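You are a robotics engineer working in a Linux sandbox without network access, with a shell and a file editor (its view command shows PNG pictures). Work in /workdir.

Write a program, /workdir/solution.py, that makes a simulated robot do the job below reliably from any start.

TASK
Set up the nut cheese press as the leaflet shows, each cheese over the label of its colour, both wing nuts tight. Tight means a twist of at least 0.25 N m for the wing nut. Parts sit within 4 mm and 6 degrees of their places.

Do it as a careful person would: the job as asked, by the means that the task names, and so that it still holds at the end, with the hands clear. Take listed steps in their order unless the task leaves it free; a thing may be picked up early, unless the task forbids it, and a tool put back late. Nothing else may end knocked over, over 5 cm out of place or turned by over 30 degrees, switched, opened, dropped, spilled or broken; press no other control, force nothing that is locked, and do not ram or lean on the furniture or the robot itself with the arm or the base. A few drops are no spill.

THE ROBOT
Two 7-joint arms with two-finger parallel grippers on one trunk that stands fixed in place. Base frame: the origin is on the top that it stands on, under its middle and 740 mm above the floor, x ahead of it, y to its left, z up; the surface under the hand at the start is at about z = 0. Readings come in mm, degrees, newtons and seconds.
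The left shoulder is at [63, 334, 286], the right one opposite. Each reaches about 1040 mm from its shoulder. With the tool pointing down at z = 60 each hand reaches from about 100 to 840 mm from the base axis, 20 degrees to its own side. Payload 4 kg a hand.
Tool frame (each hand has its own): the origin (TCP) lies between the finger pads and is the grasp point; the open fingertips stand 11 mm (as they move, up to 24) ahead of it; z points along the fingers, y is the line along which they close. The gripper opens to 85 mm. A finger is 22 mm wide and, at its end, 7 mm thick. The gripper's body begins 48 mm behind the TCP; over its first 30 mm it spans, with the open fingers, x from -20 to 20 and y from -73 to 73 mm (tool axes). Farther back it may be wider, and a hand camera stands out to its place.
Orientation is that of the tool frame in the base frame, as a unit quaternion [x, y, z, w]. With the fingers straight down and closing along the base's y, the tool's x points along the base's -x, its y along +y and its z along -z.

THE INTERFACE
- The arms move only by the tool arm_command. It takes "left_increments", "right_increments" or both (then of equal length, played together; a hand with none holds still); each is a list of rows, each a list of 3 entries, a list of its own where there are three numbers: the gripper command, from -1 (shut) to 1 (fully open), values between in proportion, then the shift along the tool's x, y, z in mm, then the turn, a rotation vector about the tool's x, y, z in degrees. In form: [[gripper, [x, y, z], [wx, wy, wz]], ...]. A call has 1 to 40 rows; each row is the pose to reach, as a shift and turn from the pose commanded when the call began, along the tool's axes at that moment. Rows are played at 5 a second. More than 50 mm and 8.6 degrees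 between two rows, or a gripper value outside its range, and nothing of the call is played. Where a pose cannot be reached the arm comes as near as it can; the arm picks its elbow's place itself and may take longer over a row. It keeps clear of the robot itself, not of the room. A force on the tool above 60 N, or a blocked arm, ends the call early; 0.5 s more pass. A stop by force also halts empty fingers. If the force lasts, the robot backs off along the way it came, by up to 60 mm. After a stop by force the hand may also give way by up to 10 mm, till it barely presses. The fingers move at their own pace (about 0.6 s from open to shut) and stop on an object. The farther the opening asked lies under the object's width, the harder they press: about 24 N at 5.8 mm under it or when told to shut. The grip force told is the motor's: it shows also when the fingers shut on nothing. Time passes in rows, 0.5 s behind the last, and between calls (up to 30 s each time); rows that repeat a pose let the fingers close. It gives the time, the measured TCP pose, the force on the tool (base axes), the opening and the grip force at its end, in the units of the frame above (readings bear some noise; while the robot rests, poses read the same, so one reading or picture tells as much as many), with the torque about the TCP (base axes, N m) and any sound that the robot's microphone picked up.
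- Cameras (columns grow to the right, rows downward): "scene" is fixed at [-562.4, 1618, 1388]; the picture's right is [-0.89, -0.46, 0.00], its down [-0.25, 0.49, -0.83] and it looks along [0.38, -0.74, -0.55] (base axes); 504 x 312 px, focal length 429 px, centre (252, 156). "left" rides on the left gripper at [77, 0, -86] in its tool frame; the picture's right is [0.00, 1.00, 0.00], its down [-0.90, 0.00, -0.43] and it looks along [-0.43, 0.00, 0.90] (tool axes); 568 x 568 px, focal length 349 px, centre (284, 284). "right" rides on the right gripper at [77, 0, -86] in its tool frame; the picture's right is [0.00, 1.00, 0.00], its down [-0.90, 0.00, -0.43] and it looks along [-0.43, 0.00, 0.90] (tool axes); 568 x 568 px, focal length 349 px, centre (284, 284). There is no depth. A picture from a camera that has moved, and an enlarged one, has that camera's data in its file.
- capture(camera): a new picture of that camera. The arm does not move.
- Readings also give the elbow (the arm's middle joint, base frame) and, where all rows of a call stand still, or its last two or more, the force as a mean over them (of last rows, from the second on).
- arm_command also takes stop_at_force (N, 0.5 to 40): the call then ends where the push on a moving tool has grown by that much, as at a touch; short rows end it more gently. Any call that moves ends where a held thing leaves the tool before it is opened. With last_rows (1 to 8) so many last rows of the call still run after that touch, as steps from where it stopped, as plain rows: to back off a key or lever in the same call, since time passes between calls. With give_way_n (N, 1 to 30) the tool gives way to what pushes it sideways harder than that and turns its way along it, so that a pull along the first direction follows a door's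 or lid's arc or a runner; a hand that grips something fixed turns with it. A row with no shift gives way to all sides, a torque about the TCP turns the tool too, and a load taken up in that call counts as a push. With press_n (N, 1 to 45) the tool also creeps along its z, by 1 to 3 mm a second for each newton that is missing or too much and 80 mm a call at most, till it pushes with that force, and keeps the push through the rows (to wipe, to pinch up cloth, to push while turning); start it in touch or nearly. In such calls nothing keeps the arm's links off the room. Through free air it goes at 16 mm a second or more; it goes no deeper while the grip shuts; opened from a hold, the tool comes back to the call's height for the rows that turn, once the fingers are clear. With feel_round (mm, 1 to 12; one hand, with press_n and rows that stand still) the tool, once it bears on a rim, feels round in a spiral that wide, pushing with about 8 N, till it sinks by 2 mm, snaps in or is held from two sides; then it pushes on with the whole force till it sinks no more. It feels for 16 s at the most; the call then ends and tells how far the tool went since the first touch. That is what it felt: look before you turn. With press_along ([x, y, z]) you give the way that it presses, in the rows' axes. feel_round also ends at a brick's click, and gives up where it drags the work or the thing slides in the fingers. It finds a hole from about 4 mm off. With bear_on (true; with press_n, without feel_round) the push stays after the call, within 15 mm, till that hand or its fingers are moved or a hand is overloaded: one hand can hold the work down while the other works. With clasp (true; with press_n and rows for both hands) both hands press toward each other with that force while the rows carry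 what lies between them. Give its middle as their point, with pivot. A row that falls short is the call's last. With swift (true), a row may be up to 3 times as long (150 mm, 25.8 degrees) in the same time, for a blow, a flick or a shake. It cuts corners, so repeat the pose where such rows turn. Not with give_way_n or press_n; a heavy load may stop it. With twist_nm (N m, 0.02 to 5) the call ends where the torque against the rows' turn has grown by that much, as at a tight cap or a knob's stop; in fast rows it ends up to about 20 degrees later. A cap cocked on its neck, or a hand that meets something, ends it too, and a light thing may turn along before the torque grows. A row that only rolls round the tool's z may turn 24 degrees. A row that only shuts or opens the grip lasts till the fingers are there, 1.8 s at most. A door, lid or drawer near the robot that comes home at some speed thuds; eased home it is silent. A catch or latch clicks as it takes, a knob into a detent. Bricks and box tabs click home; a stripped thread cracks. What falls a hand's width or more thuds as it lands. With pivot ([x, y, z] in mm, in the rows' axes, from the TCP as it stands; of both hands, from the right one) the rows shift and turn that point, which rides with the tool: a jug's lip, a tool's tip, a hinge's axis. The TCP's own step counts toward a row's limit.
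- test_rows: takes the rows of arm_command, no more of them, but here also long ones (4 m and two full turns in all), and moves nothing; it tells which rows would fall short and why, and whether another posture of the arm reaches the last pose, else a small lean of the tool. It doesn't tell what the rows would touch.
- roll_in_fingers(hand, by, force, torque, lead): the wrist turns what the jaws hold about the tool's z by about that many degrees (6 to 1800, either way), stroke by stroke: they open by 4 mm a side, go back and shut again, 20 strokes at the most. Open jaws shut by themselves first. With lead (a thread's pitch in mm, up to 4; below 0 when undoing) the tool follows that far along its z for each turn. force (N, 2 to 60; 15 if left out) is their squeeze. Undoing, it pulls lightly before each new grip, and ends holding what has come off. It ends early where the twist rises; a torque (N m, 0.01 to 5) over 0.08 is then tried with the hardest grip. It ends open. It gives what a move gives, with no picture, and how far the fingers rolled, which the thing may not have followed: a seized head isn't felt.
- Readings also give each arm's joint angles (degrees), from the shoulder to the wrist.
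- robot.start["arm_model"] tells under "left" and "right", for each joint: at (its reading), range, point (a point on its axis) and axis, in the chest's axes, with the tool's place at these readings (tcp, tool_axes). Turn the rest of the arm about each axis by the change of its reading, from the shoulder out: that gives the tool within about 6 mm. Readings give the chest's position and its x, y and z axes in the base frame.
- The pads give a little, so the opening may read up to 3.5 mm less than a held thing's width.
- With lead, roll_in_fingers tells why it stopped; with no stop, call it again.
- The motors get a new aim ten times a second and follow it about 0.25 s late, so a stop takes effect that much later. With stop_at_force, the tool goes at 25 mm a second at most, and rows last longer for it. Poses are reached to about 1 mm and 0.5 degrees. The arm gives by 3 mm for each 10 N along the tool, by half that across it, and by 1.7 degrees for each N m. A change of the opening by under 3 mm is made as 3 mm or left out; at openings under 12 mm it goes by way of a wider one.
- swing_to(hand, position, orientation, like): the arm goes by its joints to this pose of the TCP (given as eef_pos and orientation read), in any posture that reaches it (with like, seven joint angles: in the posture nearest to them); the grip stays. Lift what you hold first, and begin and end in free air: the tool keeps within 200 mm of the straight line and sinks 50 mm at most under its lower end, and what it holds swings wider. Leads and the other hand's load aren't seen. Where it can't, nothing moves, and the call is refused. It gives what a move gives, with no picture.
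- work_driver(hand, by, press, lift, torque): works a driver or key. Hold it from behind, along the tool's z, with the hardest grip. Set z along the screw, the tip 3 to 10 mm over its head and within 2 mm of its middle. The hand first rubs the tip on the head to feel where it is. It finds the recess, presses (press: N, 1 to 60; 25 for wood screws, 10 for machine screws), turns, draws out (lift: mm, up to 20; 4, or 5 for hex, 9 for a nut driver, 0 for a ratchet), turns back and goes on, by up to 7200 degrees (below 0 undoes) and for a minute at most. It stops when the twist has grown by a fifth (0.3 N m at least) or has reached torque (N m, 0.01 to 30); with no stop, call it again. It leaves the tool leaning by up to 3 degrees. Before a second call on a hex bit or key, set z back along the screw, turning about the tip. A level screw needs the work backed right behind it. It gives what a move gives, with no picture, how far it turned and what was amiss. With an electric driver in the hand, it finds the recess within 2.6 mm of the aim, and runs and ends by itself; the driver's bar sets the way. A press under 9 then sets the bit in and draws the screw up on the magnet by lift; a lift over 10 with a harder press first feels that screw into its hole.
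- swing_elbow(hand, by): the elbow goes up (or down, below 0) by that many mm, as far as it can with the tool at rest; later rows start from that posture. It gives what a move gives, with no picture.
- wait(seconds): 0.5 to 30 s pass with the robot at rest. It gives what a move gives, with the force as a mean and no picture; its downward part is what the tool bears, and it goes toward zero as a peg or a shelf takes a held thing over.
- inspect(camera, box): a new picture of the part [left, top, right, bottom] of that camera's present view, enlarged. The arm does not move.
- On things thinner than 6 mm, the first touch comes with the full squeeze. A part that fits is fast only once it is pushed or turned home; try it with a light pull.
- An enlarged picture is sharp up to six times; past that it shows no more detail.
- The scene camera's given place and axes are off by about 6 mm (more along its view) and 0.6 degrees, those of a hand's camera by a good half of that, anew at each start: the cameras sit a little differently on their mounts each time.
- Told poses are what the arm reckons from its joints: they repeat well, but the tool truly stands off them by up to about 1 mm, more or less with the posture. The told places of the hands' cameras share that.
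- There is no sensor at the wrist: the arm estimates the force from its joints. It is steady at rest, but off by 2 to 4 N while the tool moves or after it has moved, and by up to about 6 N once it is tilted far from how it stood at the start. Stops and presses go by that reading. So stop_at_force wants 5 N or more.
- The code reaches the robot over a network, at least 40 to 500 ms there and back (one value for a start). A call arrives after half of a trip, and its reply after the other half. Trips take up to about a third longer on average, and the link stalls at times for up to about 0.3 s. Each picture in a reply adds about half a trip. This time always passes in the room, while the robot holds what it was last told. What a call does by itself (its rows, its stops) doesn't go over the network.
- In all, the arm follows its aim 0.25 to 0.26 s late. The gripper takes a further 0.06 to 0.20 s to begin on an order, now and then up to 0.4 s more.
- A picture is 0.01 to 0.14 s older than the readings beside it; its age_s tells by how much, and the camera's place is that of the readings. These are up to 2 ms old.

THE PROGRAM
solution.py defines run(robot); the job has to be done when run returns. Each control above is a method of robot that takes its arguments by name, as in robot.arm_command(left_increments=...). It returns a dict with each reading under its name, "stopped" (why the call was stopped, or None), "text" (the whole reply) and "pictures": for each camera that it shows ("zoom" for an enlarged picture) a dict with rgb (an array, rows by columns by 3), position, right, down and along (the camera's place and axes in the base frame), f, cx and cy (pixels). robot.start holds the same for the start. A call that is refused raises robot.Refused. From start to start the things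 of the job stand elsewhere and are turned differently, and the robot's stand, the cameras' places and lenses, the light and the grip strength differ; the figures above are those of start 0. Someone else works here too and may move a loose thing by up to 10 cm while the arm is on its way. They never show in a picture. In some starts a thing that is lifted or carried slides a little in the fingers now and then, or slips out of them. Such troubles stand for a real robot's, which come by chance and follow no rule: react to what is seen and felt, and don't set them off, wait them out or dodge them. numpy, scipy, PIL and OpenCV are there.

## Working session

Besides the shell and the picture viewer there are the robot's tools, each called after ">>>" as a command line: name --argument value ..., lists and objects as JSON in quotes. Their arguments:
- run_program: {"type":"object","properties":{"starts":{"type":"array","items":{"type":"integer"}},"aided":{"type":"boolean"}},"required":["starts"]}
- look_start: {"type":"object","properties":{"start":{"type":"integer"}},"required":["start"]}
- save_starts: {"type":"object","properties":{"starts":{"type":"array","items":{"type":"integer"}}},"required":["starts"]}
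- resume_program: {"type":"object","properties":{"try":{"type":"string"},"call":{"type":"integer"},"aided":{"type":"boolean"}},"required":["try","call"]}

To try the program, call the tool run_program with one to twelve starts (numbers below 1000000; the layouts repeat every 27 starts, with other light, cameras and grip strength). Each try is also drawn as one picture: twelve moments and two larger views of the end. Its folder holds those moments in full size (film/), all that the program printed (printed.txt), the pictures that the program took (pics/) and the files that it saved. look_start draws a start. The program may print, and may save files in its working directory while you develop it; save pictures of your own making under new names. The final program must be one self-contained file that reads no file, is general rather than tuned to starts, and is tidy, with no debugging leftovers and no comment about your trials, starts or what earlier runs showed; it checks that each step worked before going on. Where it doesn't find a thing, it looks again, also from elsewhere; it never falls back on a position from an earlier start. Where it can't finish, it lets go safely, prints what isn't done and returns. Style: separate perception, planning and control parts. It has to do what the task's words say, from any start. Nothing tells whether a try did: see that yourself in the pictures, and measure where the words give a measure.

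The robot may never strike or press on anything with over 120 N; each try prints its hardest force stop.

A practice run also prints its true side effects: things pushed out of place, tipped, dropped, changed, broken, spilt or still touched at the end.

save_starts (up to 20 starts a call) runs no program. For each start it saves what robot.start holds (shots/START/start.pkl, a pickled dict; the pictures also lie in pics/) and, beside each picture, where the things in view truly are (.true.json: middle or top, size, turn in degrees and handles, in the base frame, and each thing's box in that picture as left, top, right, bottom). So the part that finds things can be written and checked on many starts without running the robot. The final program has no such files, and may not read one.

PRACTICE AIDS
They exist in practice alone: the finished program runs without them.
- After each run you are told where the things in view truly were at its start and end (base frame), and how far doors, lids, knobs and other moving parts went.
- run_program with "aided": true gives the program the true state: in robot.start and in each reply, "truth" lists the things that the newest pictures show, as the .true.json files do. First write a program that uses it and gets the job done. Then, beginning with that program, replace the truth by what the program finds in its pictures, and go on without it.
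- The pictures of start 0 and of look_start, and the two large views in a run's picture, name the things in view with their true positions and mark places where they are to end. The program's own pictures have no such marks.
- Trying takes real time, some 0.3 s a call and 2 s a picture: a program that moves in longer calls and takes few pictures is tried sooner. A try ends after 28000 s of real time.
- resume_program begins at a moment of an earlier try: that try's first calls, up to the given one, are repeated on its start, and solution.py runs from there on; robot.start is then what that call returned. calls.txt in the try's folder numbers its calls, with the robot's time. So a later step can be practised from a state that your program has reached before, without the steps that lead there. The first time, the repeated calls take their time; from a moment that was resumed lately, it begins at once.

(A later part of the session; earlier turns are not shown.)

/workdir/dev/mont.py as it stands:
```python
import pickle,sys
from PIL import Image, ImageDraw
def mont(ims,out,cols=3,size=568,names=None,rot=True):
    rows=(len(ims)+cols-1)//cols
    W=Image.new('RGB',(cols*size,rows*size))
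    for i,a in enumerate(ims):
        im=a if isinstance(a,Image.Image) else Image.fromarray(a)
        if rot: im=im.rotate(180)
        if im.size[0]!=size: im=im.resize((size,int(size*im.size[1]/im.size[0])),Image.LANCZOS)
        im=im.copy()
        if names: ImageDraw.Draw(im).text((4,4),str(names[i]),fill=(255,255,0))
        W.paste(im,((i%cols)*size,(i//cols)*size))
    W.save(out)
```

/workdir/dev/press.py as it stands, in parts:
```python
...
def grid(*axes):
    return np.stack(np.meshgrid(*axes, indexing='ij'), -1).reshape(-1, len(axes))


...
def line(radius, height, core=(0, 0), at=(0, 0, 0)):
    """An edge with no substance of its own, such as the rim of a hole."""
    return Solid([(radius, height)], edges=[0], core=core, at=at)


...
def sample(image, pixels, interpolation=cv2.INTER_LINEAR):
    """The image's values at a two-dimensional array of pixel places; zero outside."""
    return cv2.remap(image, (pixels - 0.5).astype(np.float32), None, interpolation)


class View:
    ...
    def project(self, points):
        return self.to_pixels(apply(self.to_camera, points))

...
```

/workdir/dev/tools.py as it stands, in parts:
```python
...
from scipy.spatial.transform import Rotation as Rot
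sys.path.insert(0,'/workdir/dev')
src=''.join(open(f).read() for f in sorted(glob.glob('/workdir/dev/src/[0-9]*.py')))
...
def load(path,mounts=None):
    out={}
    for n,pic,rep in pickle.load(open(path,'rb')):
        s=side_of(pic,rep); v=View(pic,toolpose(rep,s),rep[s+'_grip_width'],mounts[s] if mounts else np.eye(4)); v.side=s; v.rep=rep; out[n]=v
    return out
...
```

View /tmp/m.png

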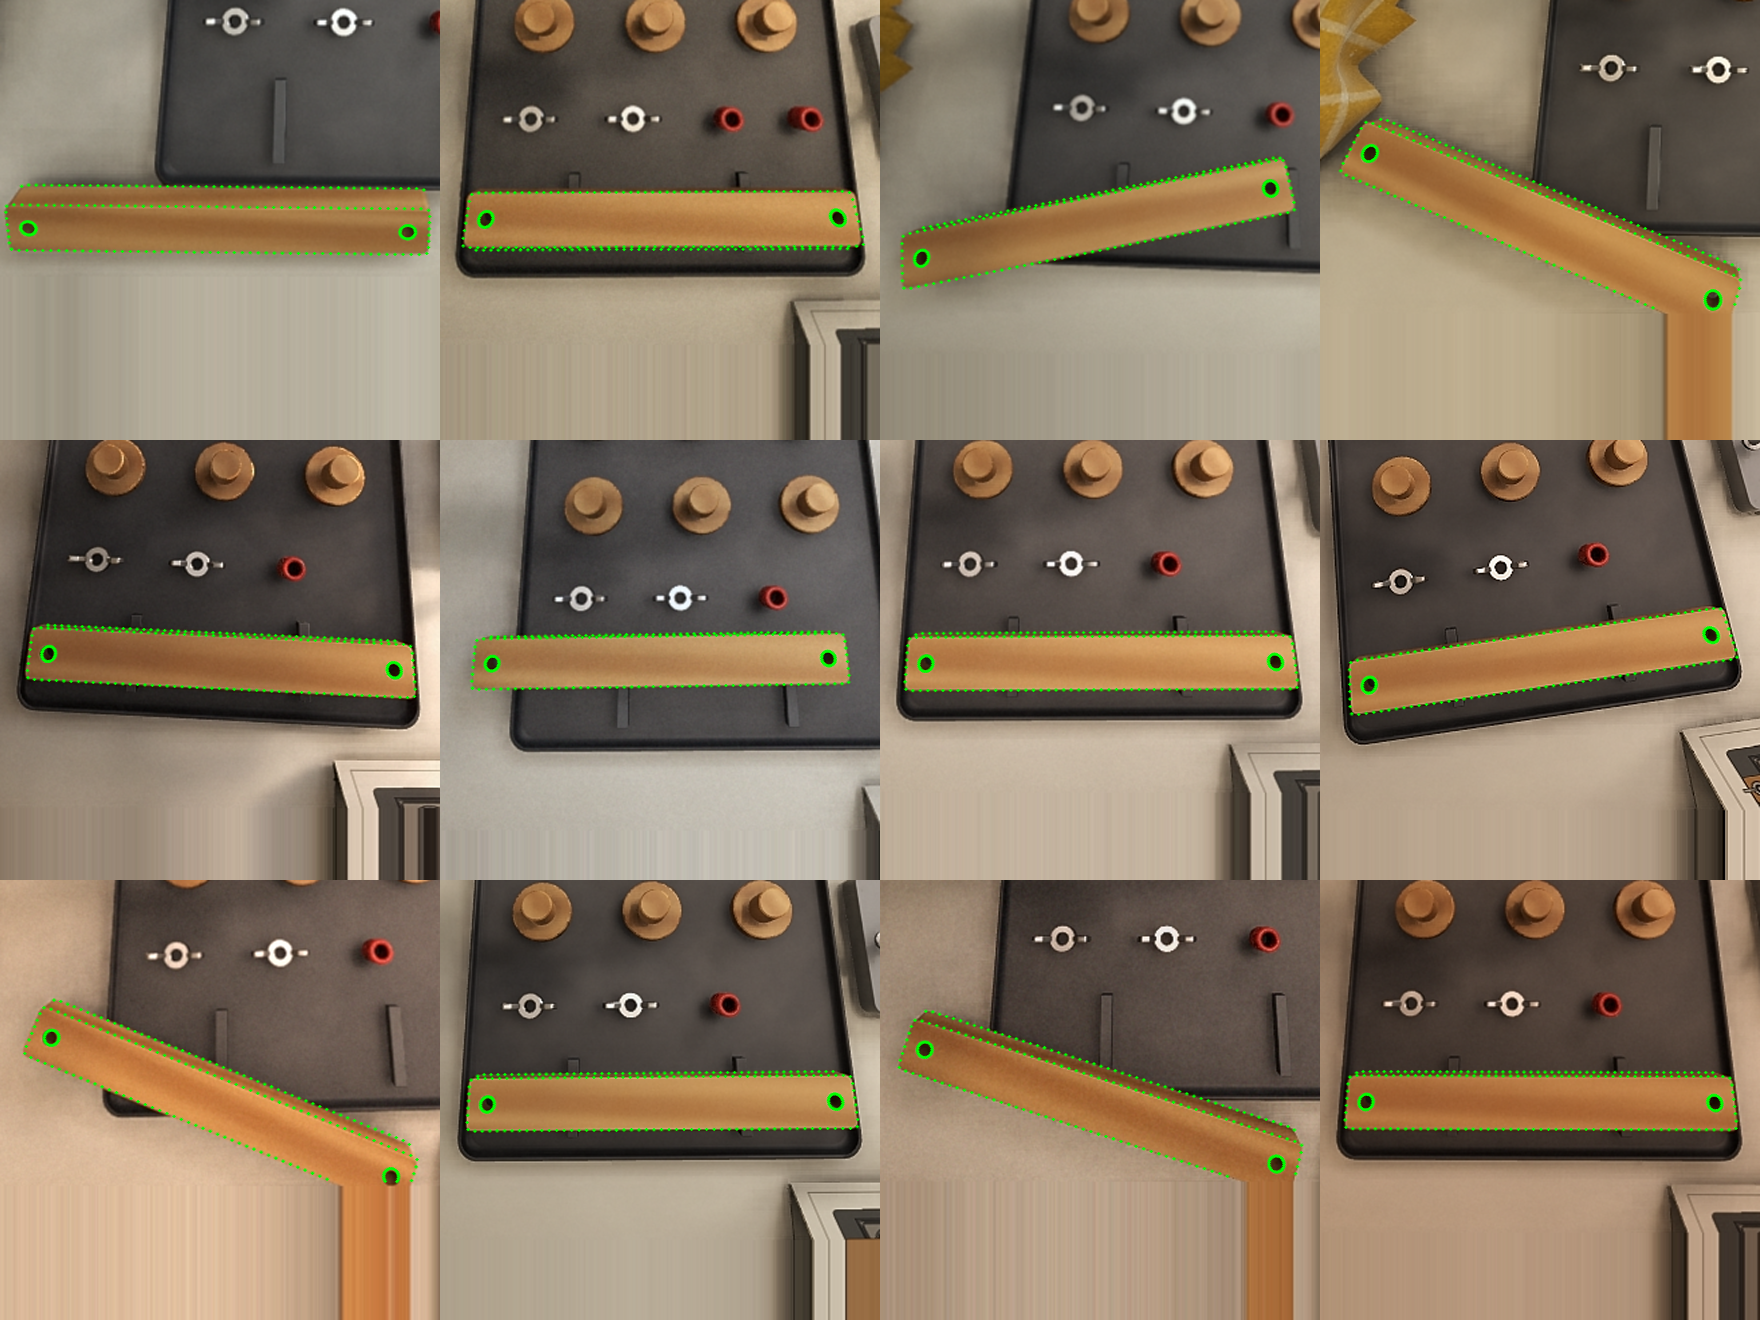

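```bash
cd /workdir; python - <<'E'
import json,glob,pickle,collections,numpy as np
names=collections.defaultdict(list)
for s in range(40):
    seen={}
    for f in glob.glob(f'shots/{s}/pics/*.true.json'):
        d=json.load(open(f)); d=d if isinstance(d,list) else d.get('things',d)
        for t in d: seen[(t['name'],tuple(t['centre']))]=t
    for (n,c),t in seen.items(): names[n].append((s,t))
for n,v in names.items():
    c=np.array([t['centre'] for _,t in v]); print(n,len(v),c.min(0),c.max(0),sorted(set(tuple(t['foot_top_z']) for _,t in v))[:4],v[0][1].get('size'))
P=[]
for s in range(40):
    d=pickle.load(open(f'shots/{s}/start.pkl','rb')); P.append(d['left_eef_pos']+d['right_eef_pos']+[d['left_joint angles'][6],d['right_joint angles'][6]]+d['left_orientation']+d['chest position'])
P=np.array(P); print(P.min(0),P.max(0)); print(P[:,:8].round()[:27])
print([ (k,v) for k,v in d['arm_model']['left'].items()][:3])
E
```

```text
press slab 40 [345. -34.  78.] [392.  -9.  78.] [(0.0, 156.0)] [260.0, 104.0, 156.0]
drip pan 40 [432. 273.  13.] [455. 323.  13.] [(4.0, 22.0)] [206.0, 76.0, 18.0]
drain plate 120 [337. 186.  11.] [365. 406.  11.] [(4.0, 18.0)] [54.0, 54.0, 14.0]
cheese mould 114 [251. 185.  28.] [278. 404.  28.] [(4.0, 52.0)] [54.0, 51.0, 48.0]
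paprika nut cheese 40 [ 264. -332.   16.] [ 270. -320.   16.] [(4.0, 28.0)] [44.0, 44.0, 24.0]
press plunger 120 [ 339. -419.   24.] [ 348. -235.   24.] [(4.0, 44.0)] [45.0, 45.0, 40.0]
plain nut cheese 39 [ 261. -417.   16.] [ 270. -405.   16.] [(4.0, 28.0)] [44.0, 44.0, 24.0]
herb nut cheese 40 [ 264. -247.   16.] [ 270. -235.   16.] [(4.0, 28.0)] [44.0, 44.0, 24.0]
press bar 40 [ 459. -468.    8.] [ 541. -242.   24.] [(0.0, 16.0), (0.0, 28.0), (0.0, 40.0), (3.0, 44.0)] [258.0, 32.0, 16.0]
press spring 47 [ 412. -273.   15.] [510. 115.  19.] [(0.0, 30.0), (4.0, 34.0)] [17.0, 17.0, 30.0]
[ 3.719e+02 -9.310e+01  2.247e+02  3.711e+02 -6.269e+02  2.495e+02
  1.226e+02 -1.463e+02 -1.000e-03  1.000e+00 -1.000e-03 -1.000e-03
 -3.000e-01 -3.000e-01  2.855e+02] [ 5.435e+02 -1.900e+00  3.519e+02  4.860e+02 -4.318e+02  3.547e+02
  1.420e+02 -1.321e+02  1.000e-03  1.000e+00  1.000e-03  1.000e-03
  3.000e-01  2.000e-01  2.860e+02]
[[ 376.  -13.  252.  478. -552.  265.  126. -138.]
 [ 376.  -21.  260.  430. -617.  253.  131. -136.]
 [ 543.  -17.  325.  422. -463.  298.  141. -142.]
 [ 452.  -82.  309.  430. -531.  270.  137. -138.]
 [ 453.  -82.  280.  436. -451.  260.  137. -142.]
 [ 538.  -73.  325.  456. -573.  336.  136. -138.]
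 [ 374.  -35.  267.  452. -535.  344.  124. -138.]
 [ 373.  -47.  266.  426. -460.  253.  132. -141.]
 [ 543.   -6.  316.  417. -434.  281.  142. -133.]
 [ 543.  -17.  300.  394. -488.  310.  142. -146.]
 [ 541.  -58.  310.  410. -588.  329.  139. -137.]
 [ 541.  -46.  309.  438. -582.  321.  138. -135.]
 [ 539.  -69.  312.  444. -484.  269.  136. -144.]
 [ 375.  -30.  252.  472. -554.  290.  130. -138.]
 [ 540.  -52.  293.  452. -532.  250.  138. -138.]
 [ 536.  -92.  258.  455. -600.  283.  134. -137.]
 [ 376.  -12.  264.  475. -572.  261.  132. -138.]
 [ 540.  -62.  326.  385. -587.  256.  137. -136.]
 [ 543.  -20.  290.  486. -597.  276.  139. -135.]
 [ 372.  -58.  225.  418. -500.  283.  129. -144.]
 [ 543.   -6.  317.  443. -487.  287.  142. -143.]
 [ 377.   -6.  275.  419. -432.  312.  131. -134.]
 [ 536.  -86.  301.  423. -623.  277.  140. -136.]
 [ 374.  -40.  266.  411. -473.  280.  128. -142.]
 [ 372.  -56.  348.  421. -464.  290.  129. -142.]
 [ 535.  -93.  254.  416. -627.  310.  140. -132.]
 [ 452.  -84.  295.  402. -572.  303.  137. -138.]]
[('at', [44.57, 23.81, -3.71, 85.76, 1.56, 70.47, 131.55]), ('range', [[-175.0, 175.0], [-126.0, 126.0], [-175.0, 175.0], [2.0, 145.0], [-175.0, 175.0], [-117.0, 117.0], [-175.0, 175.0]]), ('point', [[60.0, 330.0, -128.3], [63.8, 333.8, 0.0], [128.7, 278.8, 192.5], [184.5, 214.9, 385.1], [310.0, 63.5, 315.7], [376.0, -11.4, 280.3], [375.8, -11.6, 112.8]])]
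```

```bash
cd /workdir; cat > /tmp/t7.py <<'E'
import sys,time; sys.path.insert(0,'/workdir/dev')
from tools import *
M=pickle.load(open('/tmp/mounts.pkl','rb'))
ims=[]
for s in (0,3,5,8,9,12):
    V=load(f'runs/008_start{s}/log.pkl',M[s]); vs=[V[v] for v in 'mid l0 l1 l2 r0 r1 r2 bar1 rod'.split()]
    xs=np.arange(800,100,-1.6); ys=np.arange(700,-750,-1.6); P=grid(xs,ys,[0]).reshape(len(xs),len(ys),3)
    best=np.full(P.shape[:2],1e9); im=np.zeros(P.shape,np.float32)
    for v in vs:
        u=v.project(P); ok=sample(v.clear,u)>.9; d=np.linalg.norm(P[...,:2]-v.eye[:2],axis=2)/v.eye[2]; m=ok&(d<best); best[m]=d[m]; im[m]=sample(v.rgb,u)[m]
    im=im.astype(np.uint8)
    for x in range(200,800,100): cv2.line(im,(0,int((800-x)/1.6)),(1000,int((800-x)/1.6)),(0,255,255),1); cv2.putText(im,str(x),(0,int((800-x)/1.6)),0,.4,(0,255,255))
    for y in range(-600,700,200): cv2.line(im,(int((700-y)/1.6),0),(int((700-y)/1.6),500),(0,255,255),1); cv2.putText(im,str(y),(int((700-y)/1.6),12),0,.4,(0,255,255))
    ims.append(im)
cv2.imwrite('/tmp/m.png',np.vstack([np.hstack(ims[i:i+2]) for i in (0,2,4)])[...,::-1])
E
python /tmp/t7.py
```

```text
(no output)
```

View /tmp/m.png

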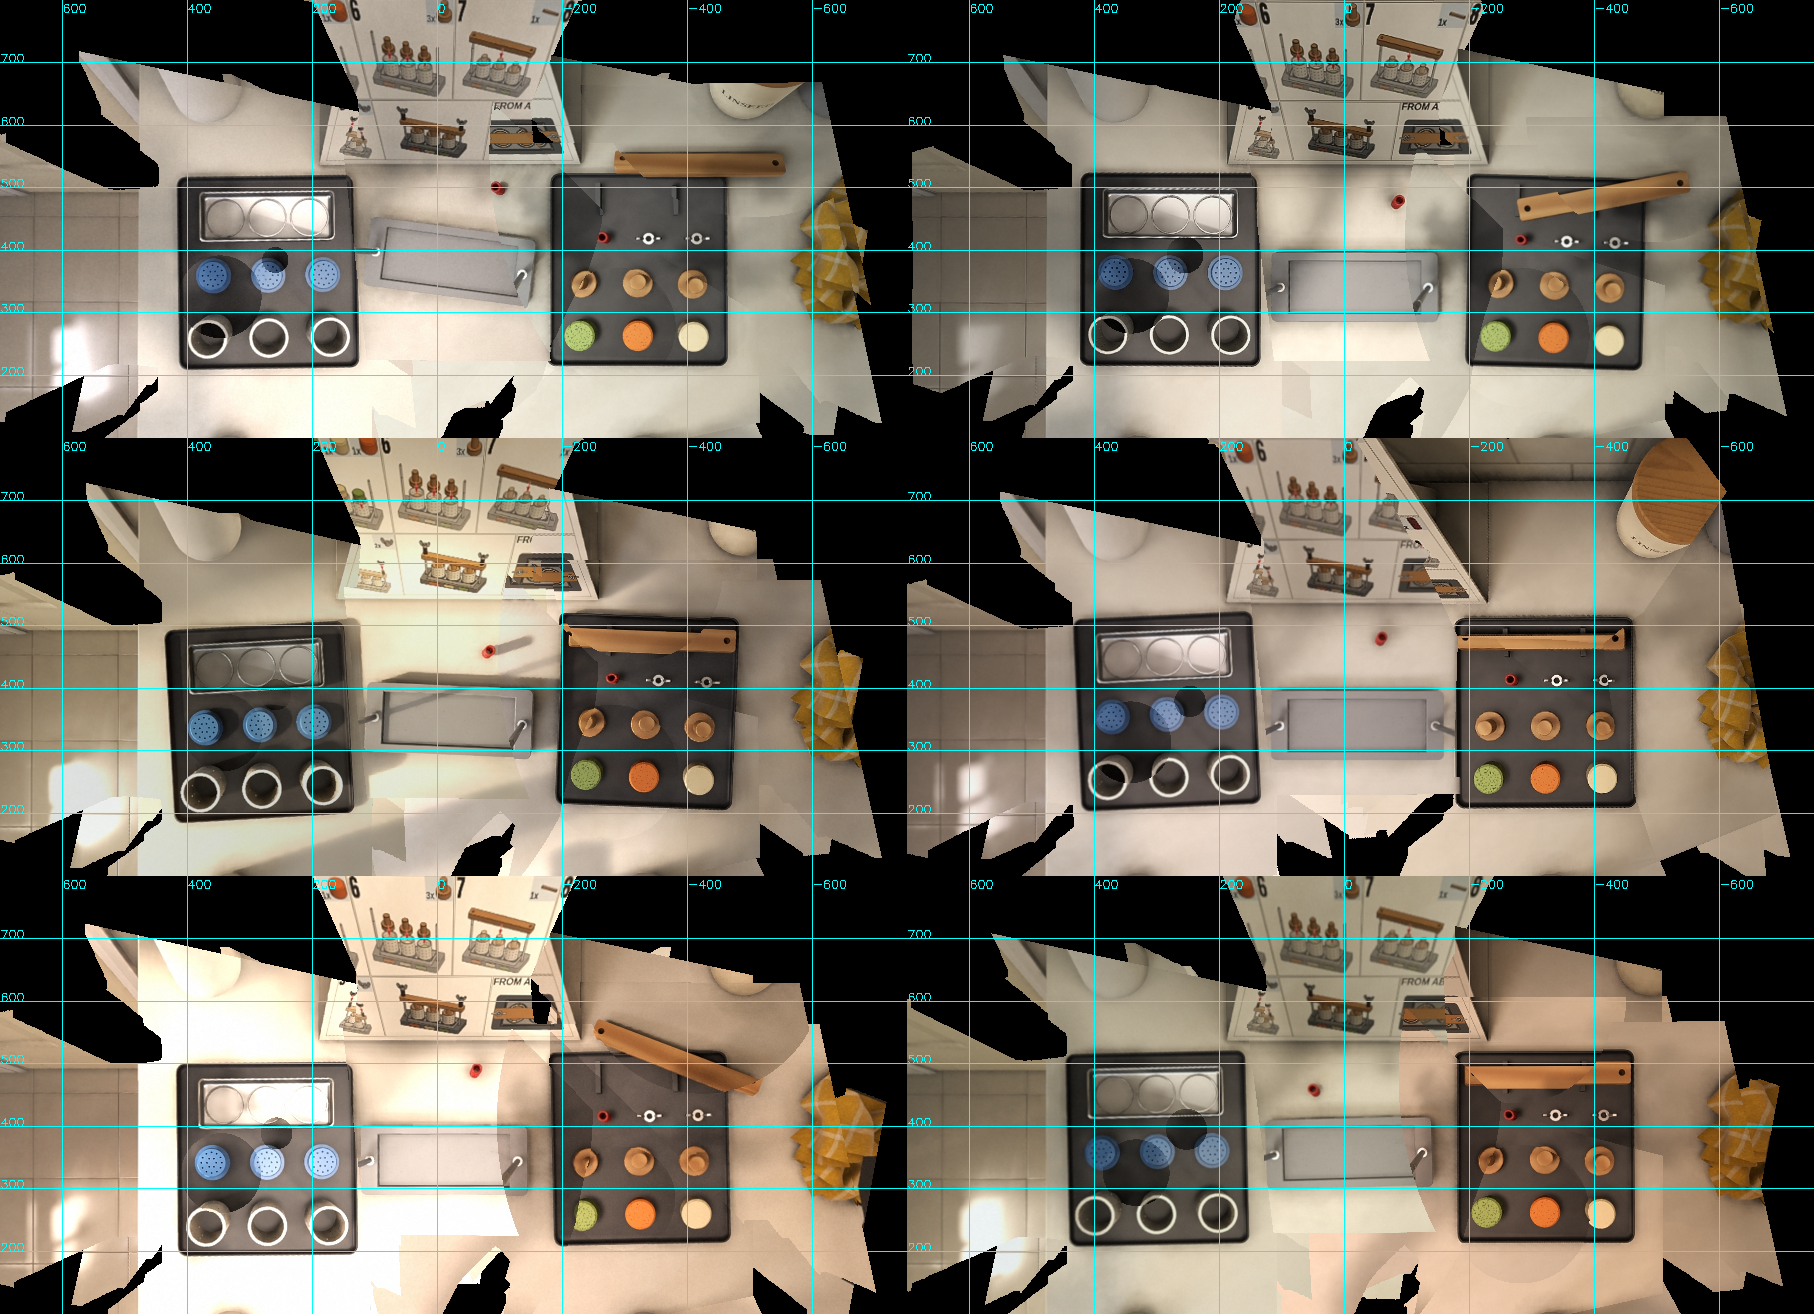

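```bash
cd /workdir; cat > /tmp/t8.py <<'E'
import sys,time; sys.path.insert(0,'/workdir/dev')
from tools import *
M=pickle.load(open('/tmp/mounts.pkl','rb'))
for s in (0,2,3,4,5,6,7,8,9,10,11,12):
    V=load(f'runs/008_start{s}/log.pkl',M[s]); best=[]
    for x0 in np.arange(525,560,2.5):
      for a in range(30,80,2):
        g=grid(np.arange(5,110,1.5),np.arange(-150,120,1.5)); P=np.stack([x0+g[:,0]*np.cos(np.radians(a)),g[:,1],g[:,0]*np.sin(np.radians(a))],1)[None]
        o=[(sample(V[n].rgb.mean(2),V[n].project(P))[0],sample(V[n].clear,V[n].project(P))[0]>.9) for n in ('mid','label')]
        m=o[0][1]&o[1][1]; best.append((np.corrcoef(o[0][0][m],o[1][0][m])[0,1],x0,a))
    print(s,max(best))
E
python /tmp/t8.py
```

```text
0 (np.float64(0.9500071780168069), np.float64(532.5), 60)
2 (np.float64(0.9074327221773395), np.float64(535.0), 60)
3 (np.float64(0.9385763832112063), np.float64(535.0), 60)
4 (np.float64(0.976710332039387), np.float64(535.0), 60)
5 (np.float64(0.9757175049472827), np.float64(540.0), 60)
6 (np.float64(0.9205414066276018), np.float64(540.0), 60)
7 (np.float64(0.9528643177843876), np.float64(535.0), 60)
8 (np.float64(0.973104985379928), np.float64(532.5), 60)
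9 (np.float64(0.9577733072823309), np.float64(532.5), 60)
10 (np.float64(0.9557974120129173), np.float64(535.0), 60)
11 (np.float64(0.9218958126047441), np.float64(532.5), 60)
12 (np.float64(0.9576510621976282), np.float64(532.5), 60)
```

```bash
cd /workdir; sed -n '/^def run/,$p' runs/007_start15/solution.py; cut -c1-230 runs/007_start15/printed.txt | tail -60
```

```text
def run(robot):
    L=Arm(robot,'left'); R=Arm(robot,'right')
    def nuts():
        r=robot.capture(camera='right'); LOG.append(('n',r['pictures']['right'],R.last)); print('   truth',[(t['name'],t['centre'],t['yaw'],t['tilt'],t['size']) for t in r['truth'] if 'wing' in t['name']])
    L.up(260); L.go([400,200,260],down(45))
    R.go([348,-320,200],down(90),w=40); R.go([348,-320,52])
    for w in (30,21.5,30,20.8,30,20,30,19,30,17,0,40): R.grip(w,2)
    R.up(110); R.go([418,-412,110],w=34); nuts(); R.go([418,-412,31.2],step=25); R.grip(0,2); nuts()
    R.up(200); R.go([345,-136,200],down(90)); R.at([345,-136,188]); snap(robot,R,'hover',[('n',[345,-136,165],30)])
    R.go([345,-136,178],step=2,stop_at_force=6,tag='touch')
    z=[0,0,0]
    R.send([[-1,z,z]]*3,'press',press_n=5)
    R.send([[-1,z,[0,0,-8*k]] for k in range(1,4)],'back',press_n=5)
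    R.send([[-1,z,[0,0,24*k]] for k in range(1,2)],'fwd')
    R.send([[-1,z,[0,0,-22.5*k]] for k in range(1,9)],'rev',press_n=5)
    R.send([[-1,z,[0,0,22.5*k]] for k in range(1,9)],'fwd',press_n=5,twist_nm=.4)
    nuts()
    o=52/42.5-1
    for i in range(4):
        rows=[[o,z,z]]+[[o,z,[0,0,-22.5*k]] for k in range(1,9)]+[[o,[0,0,.6],[0,0,-180]],[-1,[0,0,.6],[0,0,-180]]]
        R.send(rows,'regrip')
        R.send([[-1,z,[0,0,22.5*k]] for k in range(1,9)],'fwd',twist_nm=.4)
        if i%2: nuts()
    R.grip(52,1); R.up(220); snap(robot,R,'end',[('n',[345,-136,160],30)])
1.1 l up p=[535.8 -91.7 260. ] e=[0.  0.  0.1] w=85.2 gf=0.1 F=[-0.2 -0.2 -0.6] T=[0.02 0.   0.02] q=[37, 51, -16, 38, 12, 93, 134] 
3.9 l go p=[400.1 200.9 259.7] e=[-0.1 -0.1 45.2] w=85.2 gf=0.0 F=[-1.   0.6 -0.1] T=[-0.04  0.07  0.04] q=[12, 11, -10, 104, 2, 65, 112] 
7.3 r go p=[ 348.4 -319.4  200. ] e=[ 0.1  0.1 90. ] w=40.4 gf=0.0 F=[-1.2 -1.8  1.1] T=[ 0.63 -0.39 -0.01] q=[0, 6, -2, 122, 0, 52, -92] 
9.2 r go p=[ 348.1 -319.9   51.9] e=[ 0.1  0.1 89.9] w=40.4 gf=0.0 F=[ 0.  -0.9  0.4] T=[ 0.22 -0.09 -0.14] q=[1, 27, 0, 135, 1, 18, -93] 
10.7 r grip p=[ 348.1 -319.9   52.1] e=[ 0.1  0.1 89.9] w=30.4 gf=0.0 F=[ 0.  -1.2  0.3] T=[ 0.25 -0.1  -0.13] q=[1, 27, 0, 135, 1, 18, -93] 
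12.2 r grip p=[ 348.1 -319.9   52.1] e=[ 0.1  0.1 89.9] w=22.0 gf=1.2 F=[ 0.1 -1.1  0.4] T=[ 0.24 -0.08 -0.13] q=[1, 27, 0, 135, 1, 18, -93] 
13.6 r grip p=[ 348.1 -319.9   52.1] e=[ 0.1  0.1 89.9] w=29.6 gf=0.0 F=[ 0.  -1.1  0.3] T=[ 0.23 -0.1  -0.13] q=[1, 27, 0, 135, 1, 18, -93] 
15.1 r grip p=[ 348.1 -319.9   52.1] e=[ 0.1  0.1 89.9] w=22.0 gf=2.8 F=[ 0.  -1.1  0.4] T=[ 0.24 -0.1  -0.13] q=[1, 27, 0, 135, 1, 18, -93] 
16.5 r grip p=[ 348.1 -319.9   52. ] e=[ 0.1  0.1 89.9] w=29.6 gf=0.2 F=[ 0.1 -1.1  0.4] T=[ 0.23 -0.08 -0.13] q=[1, 27, 0, 135, 1, 18, -93] 
18.2 r grip p=[ 348.1 -319.9   52. ] e=[ 0.1  0.1 89.9] w=22.0 gf=6.7 F=[ 0.1 -1.   0.5] T=[ 0.23 -0.08 -0.13] q=[1, 27, 0, 135, 1, 18, -93] 
19.7 r grip p=[ 348.1 -319.9   52. ] e=[ 0.1  0.1 89.9] w=30.4 gf=0.0 F=[ 0.1 -1.2  0.2] T=[ 0.25 -0.08 -0.13] q=[1, 27, 0, 135, 1, 18, -93] 
21.3 r grip p=[ 348.1 -319.9   52. ] e=[ 0.1  0.1 89.9] w=22.0 gf=15.1 F=[ 0.1 -1.1  0.5] T=[ 0.24 -0.07 -0.13] q=[1, 27, 0, 135, 1, 18, -93] 
22.9 r grip p=[ 348.1 -319.9   51.9] e=[ 0.1  0.1 89.9] w=30.0 gf=0.0 F=[ 0.2 -1.1  0.5] T=[ 0.24 -0.06 -0.12] q=[1, 27, 0, 135, 1, 18, -93] 
24.6 r grip p=[ 348.1 -319.9   52. ] e=[ 0.1  0.1 89.9] w=22.0 gf=27.4 F=[ 0.1 -1.1  0.7] T=[ 0.24 -0.07 -0.12] q=[1, 27, 0, 135, 1, 18, -93] 
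25.8 r grip p=[ 348.1 -319.9   52. ] e=[ 0.1  0.1 89.9] w=22.0 gf=41.3 F=[ 0.2 -1.1  0.5] T=[ 0.25 -0.07 -0.12] q=[1, 27, 0, 135, 1, 18, -93] 
27.4 r grip p=[ 348.1 -320.    51.9] e=[ 0.1  0.1 89.9] w=40.4 gf=0.1 F=[ 0.2 -1.1  0.5] T=[ 0.23 -0.06 -0.13] q=[1, 27, 0, 135, 1, 18, -93] 
28.9 r up p=[ 348.4 -320.   110.3] e=[ 0.1  0.1 89.9] w=40.4 gf=0.0 F=[-1.6 -1.5 -0.6] T=[ 0.64 -0.32 -0.11] q=[0, 17, -3, 131, 2, 32, -94] 
30.5 r go p=[ 417.5 -413.2  109.6] e=[ 0.2  0.  89.9] w=34.5 gf=0.1 F=[-1.3  0.   1.3] T=[ 0.36 -0.15 -0.06] q=[-14, 25, -1, 118, 1, 38, -78] 
   truth []
32.9 r go p=[ 418.8 -410.8   31.7] e=[ 0.1  0.1 89.9] w=34.5 gf=0.1 F=[-0.8 -1.   1.3] T=[ 0.44 -0.18  0.08] q=[-13, 35, 0, 121, 0, 24, -78] 
34.5 r grip p=[ 418.6 -410.8   31.4] e=[ 0.1  0.1 89.9] w=17.2 gf=42.1 F=[-0.6 -0.5  1. ] T=[ 0.44 -0.07  0.04] q=[-13, 35, 0, 121, 0, 23, -78] 
   truth []
37.3 r up p=[ 417.8 -411.   201. ] e=[ 0.1  0.1 89.9] w=17.2 gf=42.2 F=[-0.3  0.3 -0.4] T=[ 0.31 -0.28 -0.12] q=[-14, 15, -1, 110, 0, 55, -78] 
39.9 r go p=[ 344.9 -135.9  199.8] e=[ 0.  -0.2 89.9] w=17.2 gf=41.6 F=[ 0.1 -1.   0.5] T=[ 0.42 -0.38 -0.07] q=[23, 13, -13, 114, 4, 53, -128] 
41.1 r go p=[ 345.  -136.6  188. ] e=[ 0.  -0.2 89.9] w=17.2 gf=42.0 F=[-2.1 -0.3  0.5] T=[ 0.36 -0.33  0.14] q=[21, 15, -16, 115, 5, 51, -129] 
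42.4 r fix p=[ 345.4 -136.1  187.7] e=[ 0.  -0.2 89.9] w=17.2 gf=41.5 F=[-1.1 -1.1  0.2] T=[ 0.42 -0.3   0.05] q=[21, 15, -16, 115, 5, 51, -129] 
43.6 r fix p=[ 345.4 -135.9  187.9] e=[ 0.  -0.2 89.9] w=17.2 gf=42.0 F=[-1.2 -0.9  0.2] T=[ 0.39 -0.31  0.05] q=[21, 15, -16, 115, 5, 51, -129] 
44.9 r fix p=[ 344.5 -136.2  187.4] e=[ 0.  -0.2 89.9] w=17.2 gf=41.5 F=[-0.8 -1.1  0.8] T=[ 0.47 -0.23  0.03] q=[21, 14, -16, 115, 5, 51, -130] 
48.1 r touch p=[ 344.9 -135.2  180.9] e=[ 0.  -0.2 89.9] w=17.2 gf=41.9 F=[-0.2 -0.9  2.1] T=[ 0.47 -0.15  0.13] q=[21, 15, -16, 115, 5, 50, -130] stopped in row 6 (right hand): the force on the tool changed by as much as was aske
     ["stopped in row 6 (right hand): the force on the tool changed by as much as was asked; the commanded pose now lies on the row's line, as far along as the tool got"]
49.5 r press p=[ 344.9 -135.2  180.9] e=[ 0.  -0.2 89.9] w=17.2 gf=41.6 F=[-0.5 -1.5  4.5] T=[ 0.45 -0.13  0.13] q=[21, 15, -16, 115, 5, 50, -130] 
51.0 r back p=[ 344.5 -135.2  180.5] e=[ 1.000e-01 -4.000e-01  1.135e+02] w=17.9 gf=42.0 F=[-1.9  0.3  4.5] T=[ 0.31 -0.03 -0.16] q=[18, 16, -20, 115, 7, 50, -108] 
52.1 r fwd p=[ 344.9 -135.1  180.4] e=[ 0.  -0.3 89.9] w=17.9 gf=41.3 F=[-0.9 -1.   4.8] T=[ 0.48 -0.16 -0.04] q=[31, 14, -3, 116, 1, 50, -125] 
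57.7 r rev p=[ 344.9 -136.4  180.2] e=[  0.   -0.2 -90.2] w=17.9 gf=42.0 F=[-0.1 -2.   3.8] T=[ 0.16  0.   -0.09] q=[3, 19, -40, 115, 16, 51, 39] 
63.2 r fwd p=[ 344.9 -135.2  179.6] e=[-0.1 -0.1 89.9] w=17.9 gf=41.9 F=[-1.2 -0.8  3.1] T=[ 0.31 -0.4  -0.02] q=[34, 14, 0, 116, 0, 49, -124] 
   truth []
68.8 r regrip p=[ 345.  -135.1  177.4] e=[  0.    0.2 -89.8] w=17.9 gf=41.6 F=[-0.7 -0.9  1.2] T=[ 0.34 -0.26 -0.12] q=[-18, 53, -94, 114, 54, 78, -4] 
72.4 r fwd p=[ 344.8 -137.   176.7] e=[-0.2 -0.2 89.2] w=17.9 gf=42.3 F=[ 0.1 -6.2  0.8] T=[ 0.53  0.09 -0.04] q=[64, 16, 37, 118, -13, 50, -110] 
77.9 r regrip p=[ 344.8 -135.7  177.4] e=[  0.1   0.2 -89.8] w=17.6 gf=41.5 F=[-0.9 -1.2  0.8] T=[ 0.35 -0.12  0.01] q=[-18, 51, -92, 115, 53, 76, -3] 
80.9 r fwd p=[ 344.9 -136.6  176.5] e=[-0.2 -0.3 89.2] w=17.6 gf=42.0 F=[-1.  -2.8  0.7] T=[ 0.09 -0.14 -0.1 ] q=[65, 16, 39, 118, -14, 50, -109] 
   truth []
86.4 r regrip p=[ 345.1 -135.3  177.1] e=[ -0.1   0.4 -90.2] w=17.6 gf=42.2 F=[-1.4 -1.5  3.7] T=[ 0.45 -0.08 -0.16] q=[-19, 50, -91, 115, 52, 75, -2] 
90.5 r fwd p=[ 344.9 -137.   176.1] e=[-0.2 -0.2 89.6] w=17.6 gf=41.9 F=[ 0.2 -5.3  2. ] T=[ 0.13 -0.05 -0.08] q=[66, 17, 40, 118, -14, 50, -108] 
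96.0 r regrip p=[ 345.  -135.6  176. ] e=[  0.    0.3 -89.9] w=17.6 gf=41.4 F=[-0.8 -1.8  1.5] T=[ 0.37 -0.08 -0.22] q=[-19, 49, -90, 115, 52, 73, 0] 
100.7 r fwd p=[ 344.8 -136.6  175.3] e=[-0.1 -0.4 89.5] w=17.6 gf=41.6 F=[-2.4 -3.7  0.9] T=[ 0.27 -0.22  0.03] q=[68, 17, 43, 118, -16, 50, -107] 
   truth []
102.6 r grip p=[ 345.2 -135.2  176.1] e=[-0.1 -0.4 89.9] w=52.4 gf=0.0 F=[-0.9 -1.4  0.1] T=[ 0.46 -0.29  0.03] q=[68, 17, 42, 118, -15, 50, -107] 
104.0 r up p=[ 344.9 -135.3  219.9] e=[-0.1 -0.4 89.9] w=52.4 gf=0.1 F=[-1.6  0.2 -0.4] T=[ 0.23 -0.26 -0.24] q=[70, 12, 44, 113, -11, 58, -112] 
```

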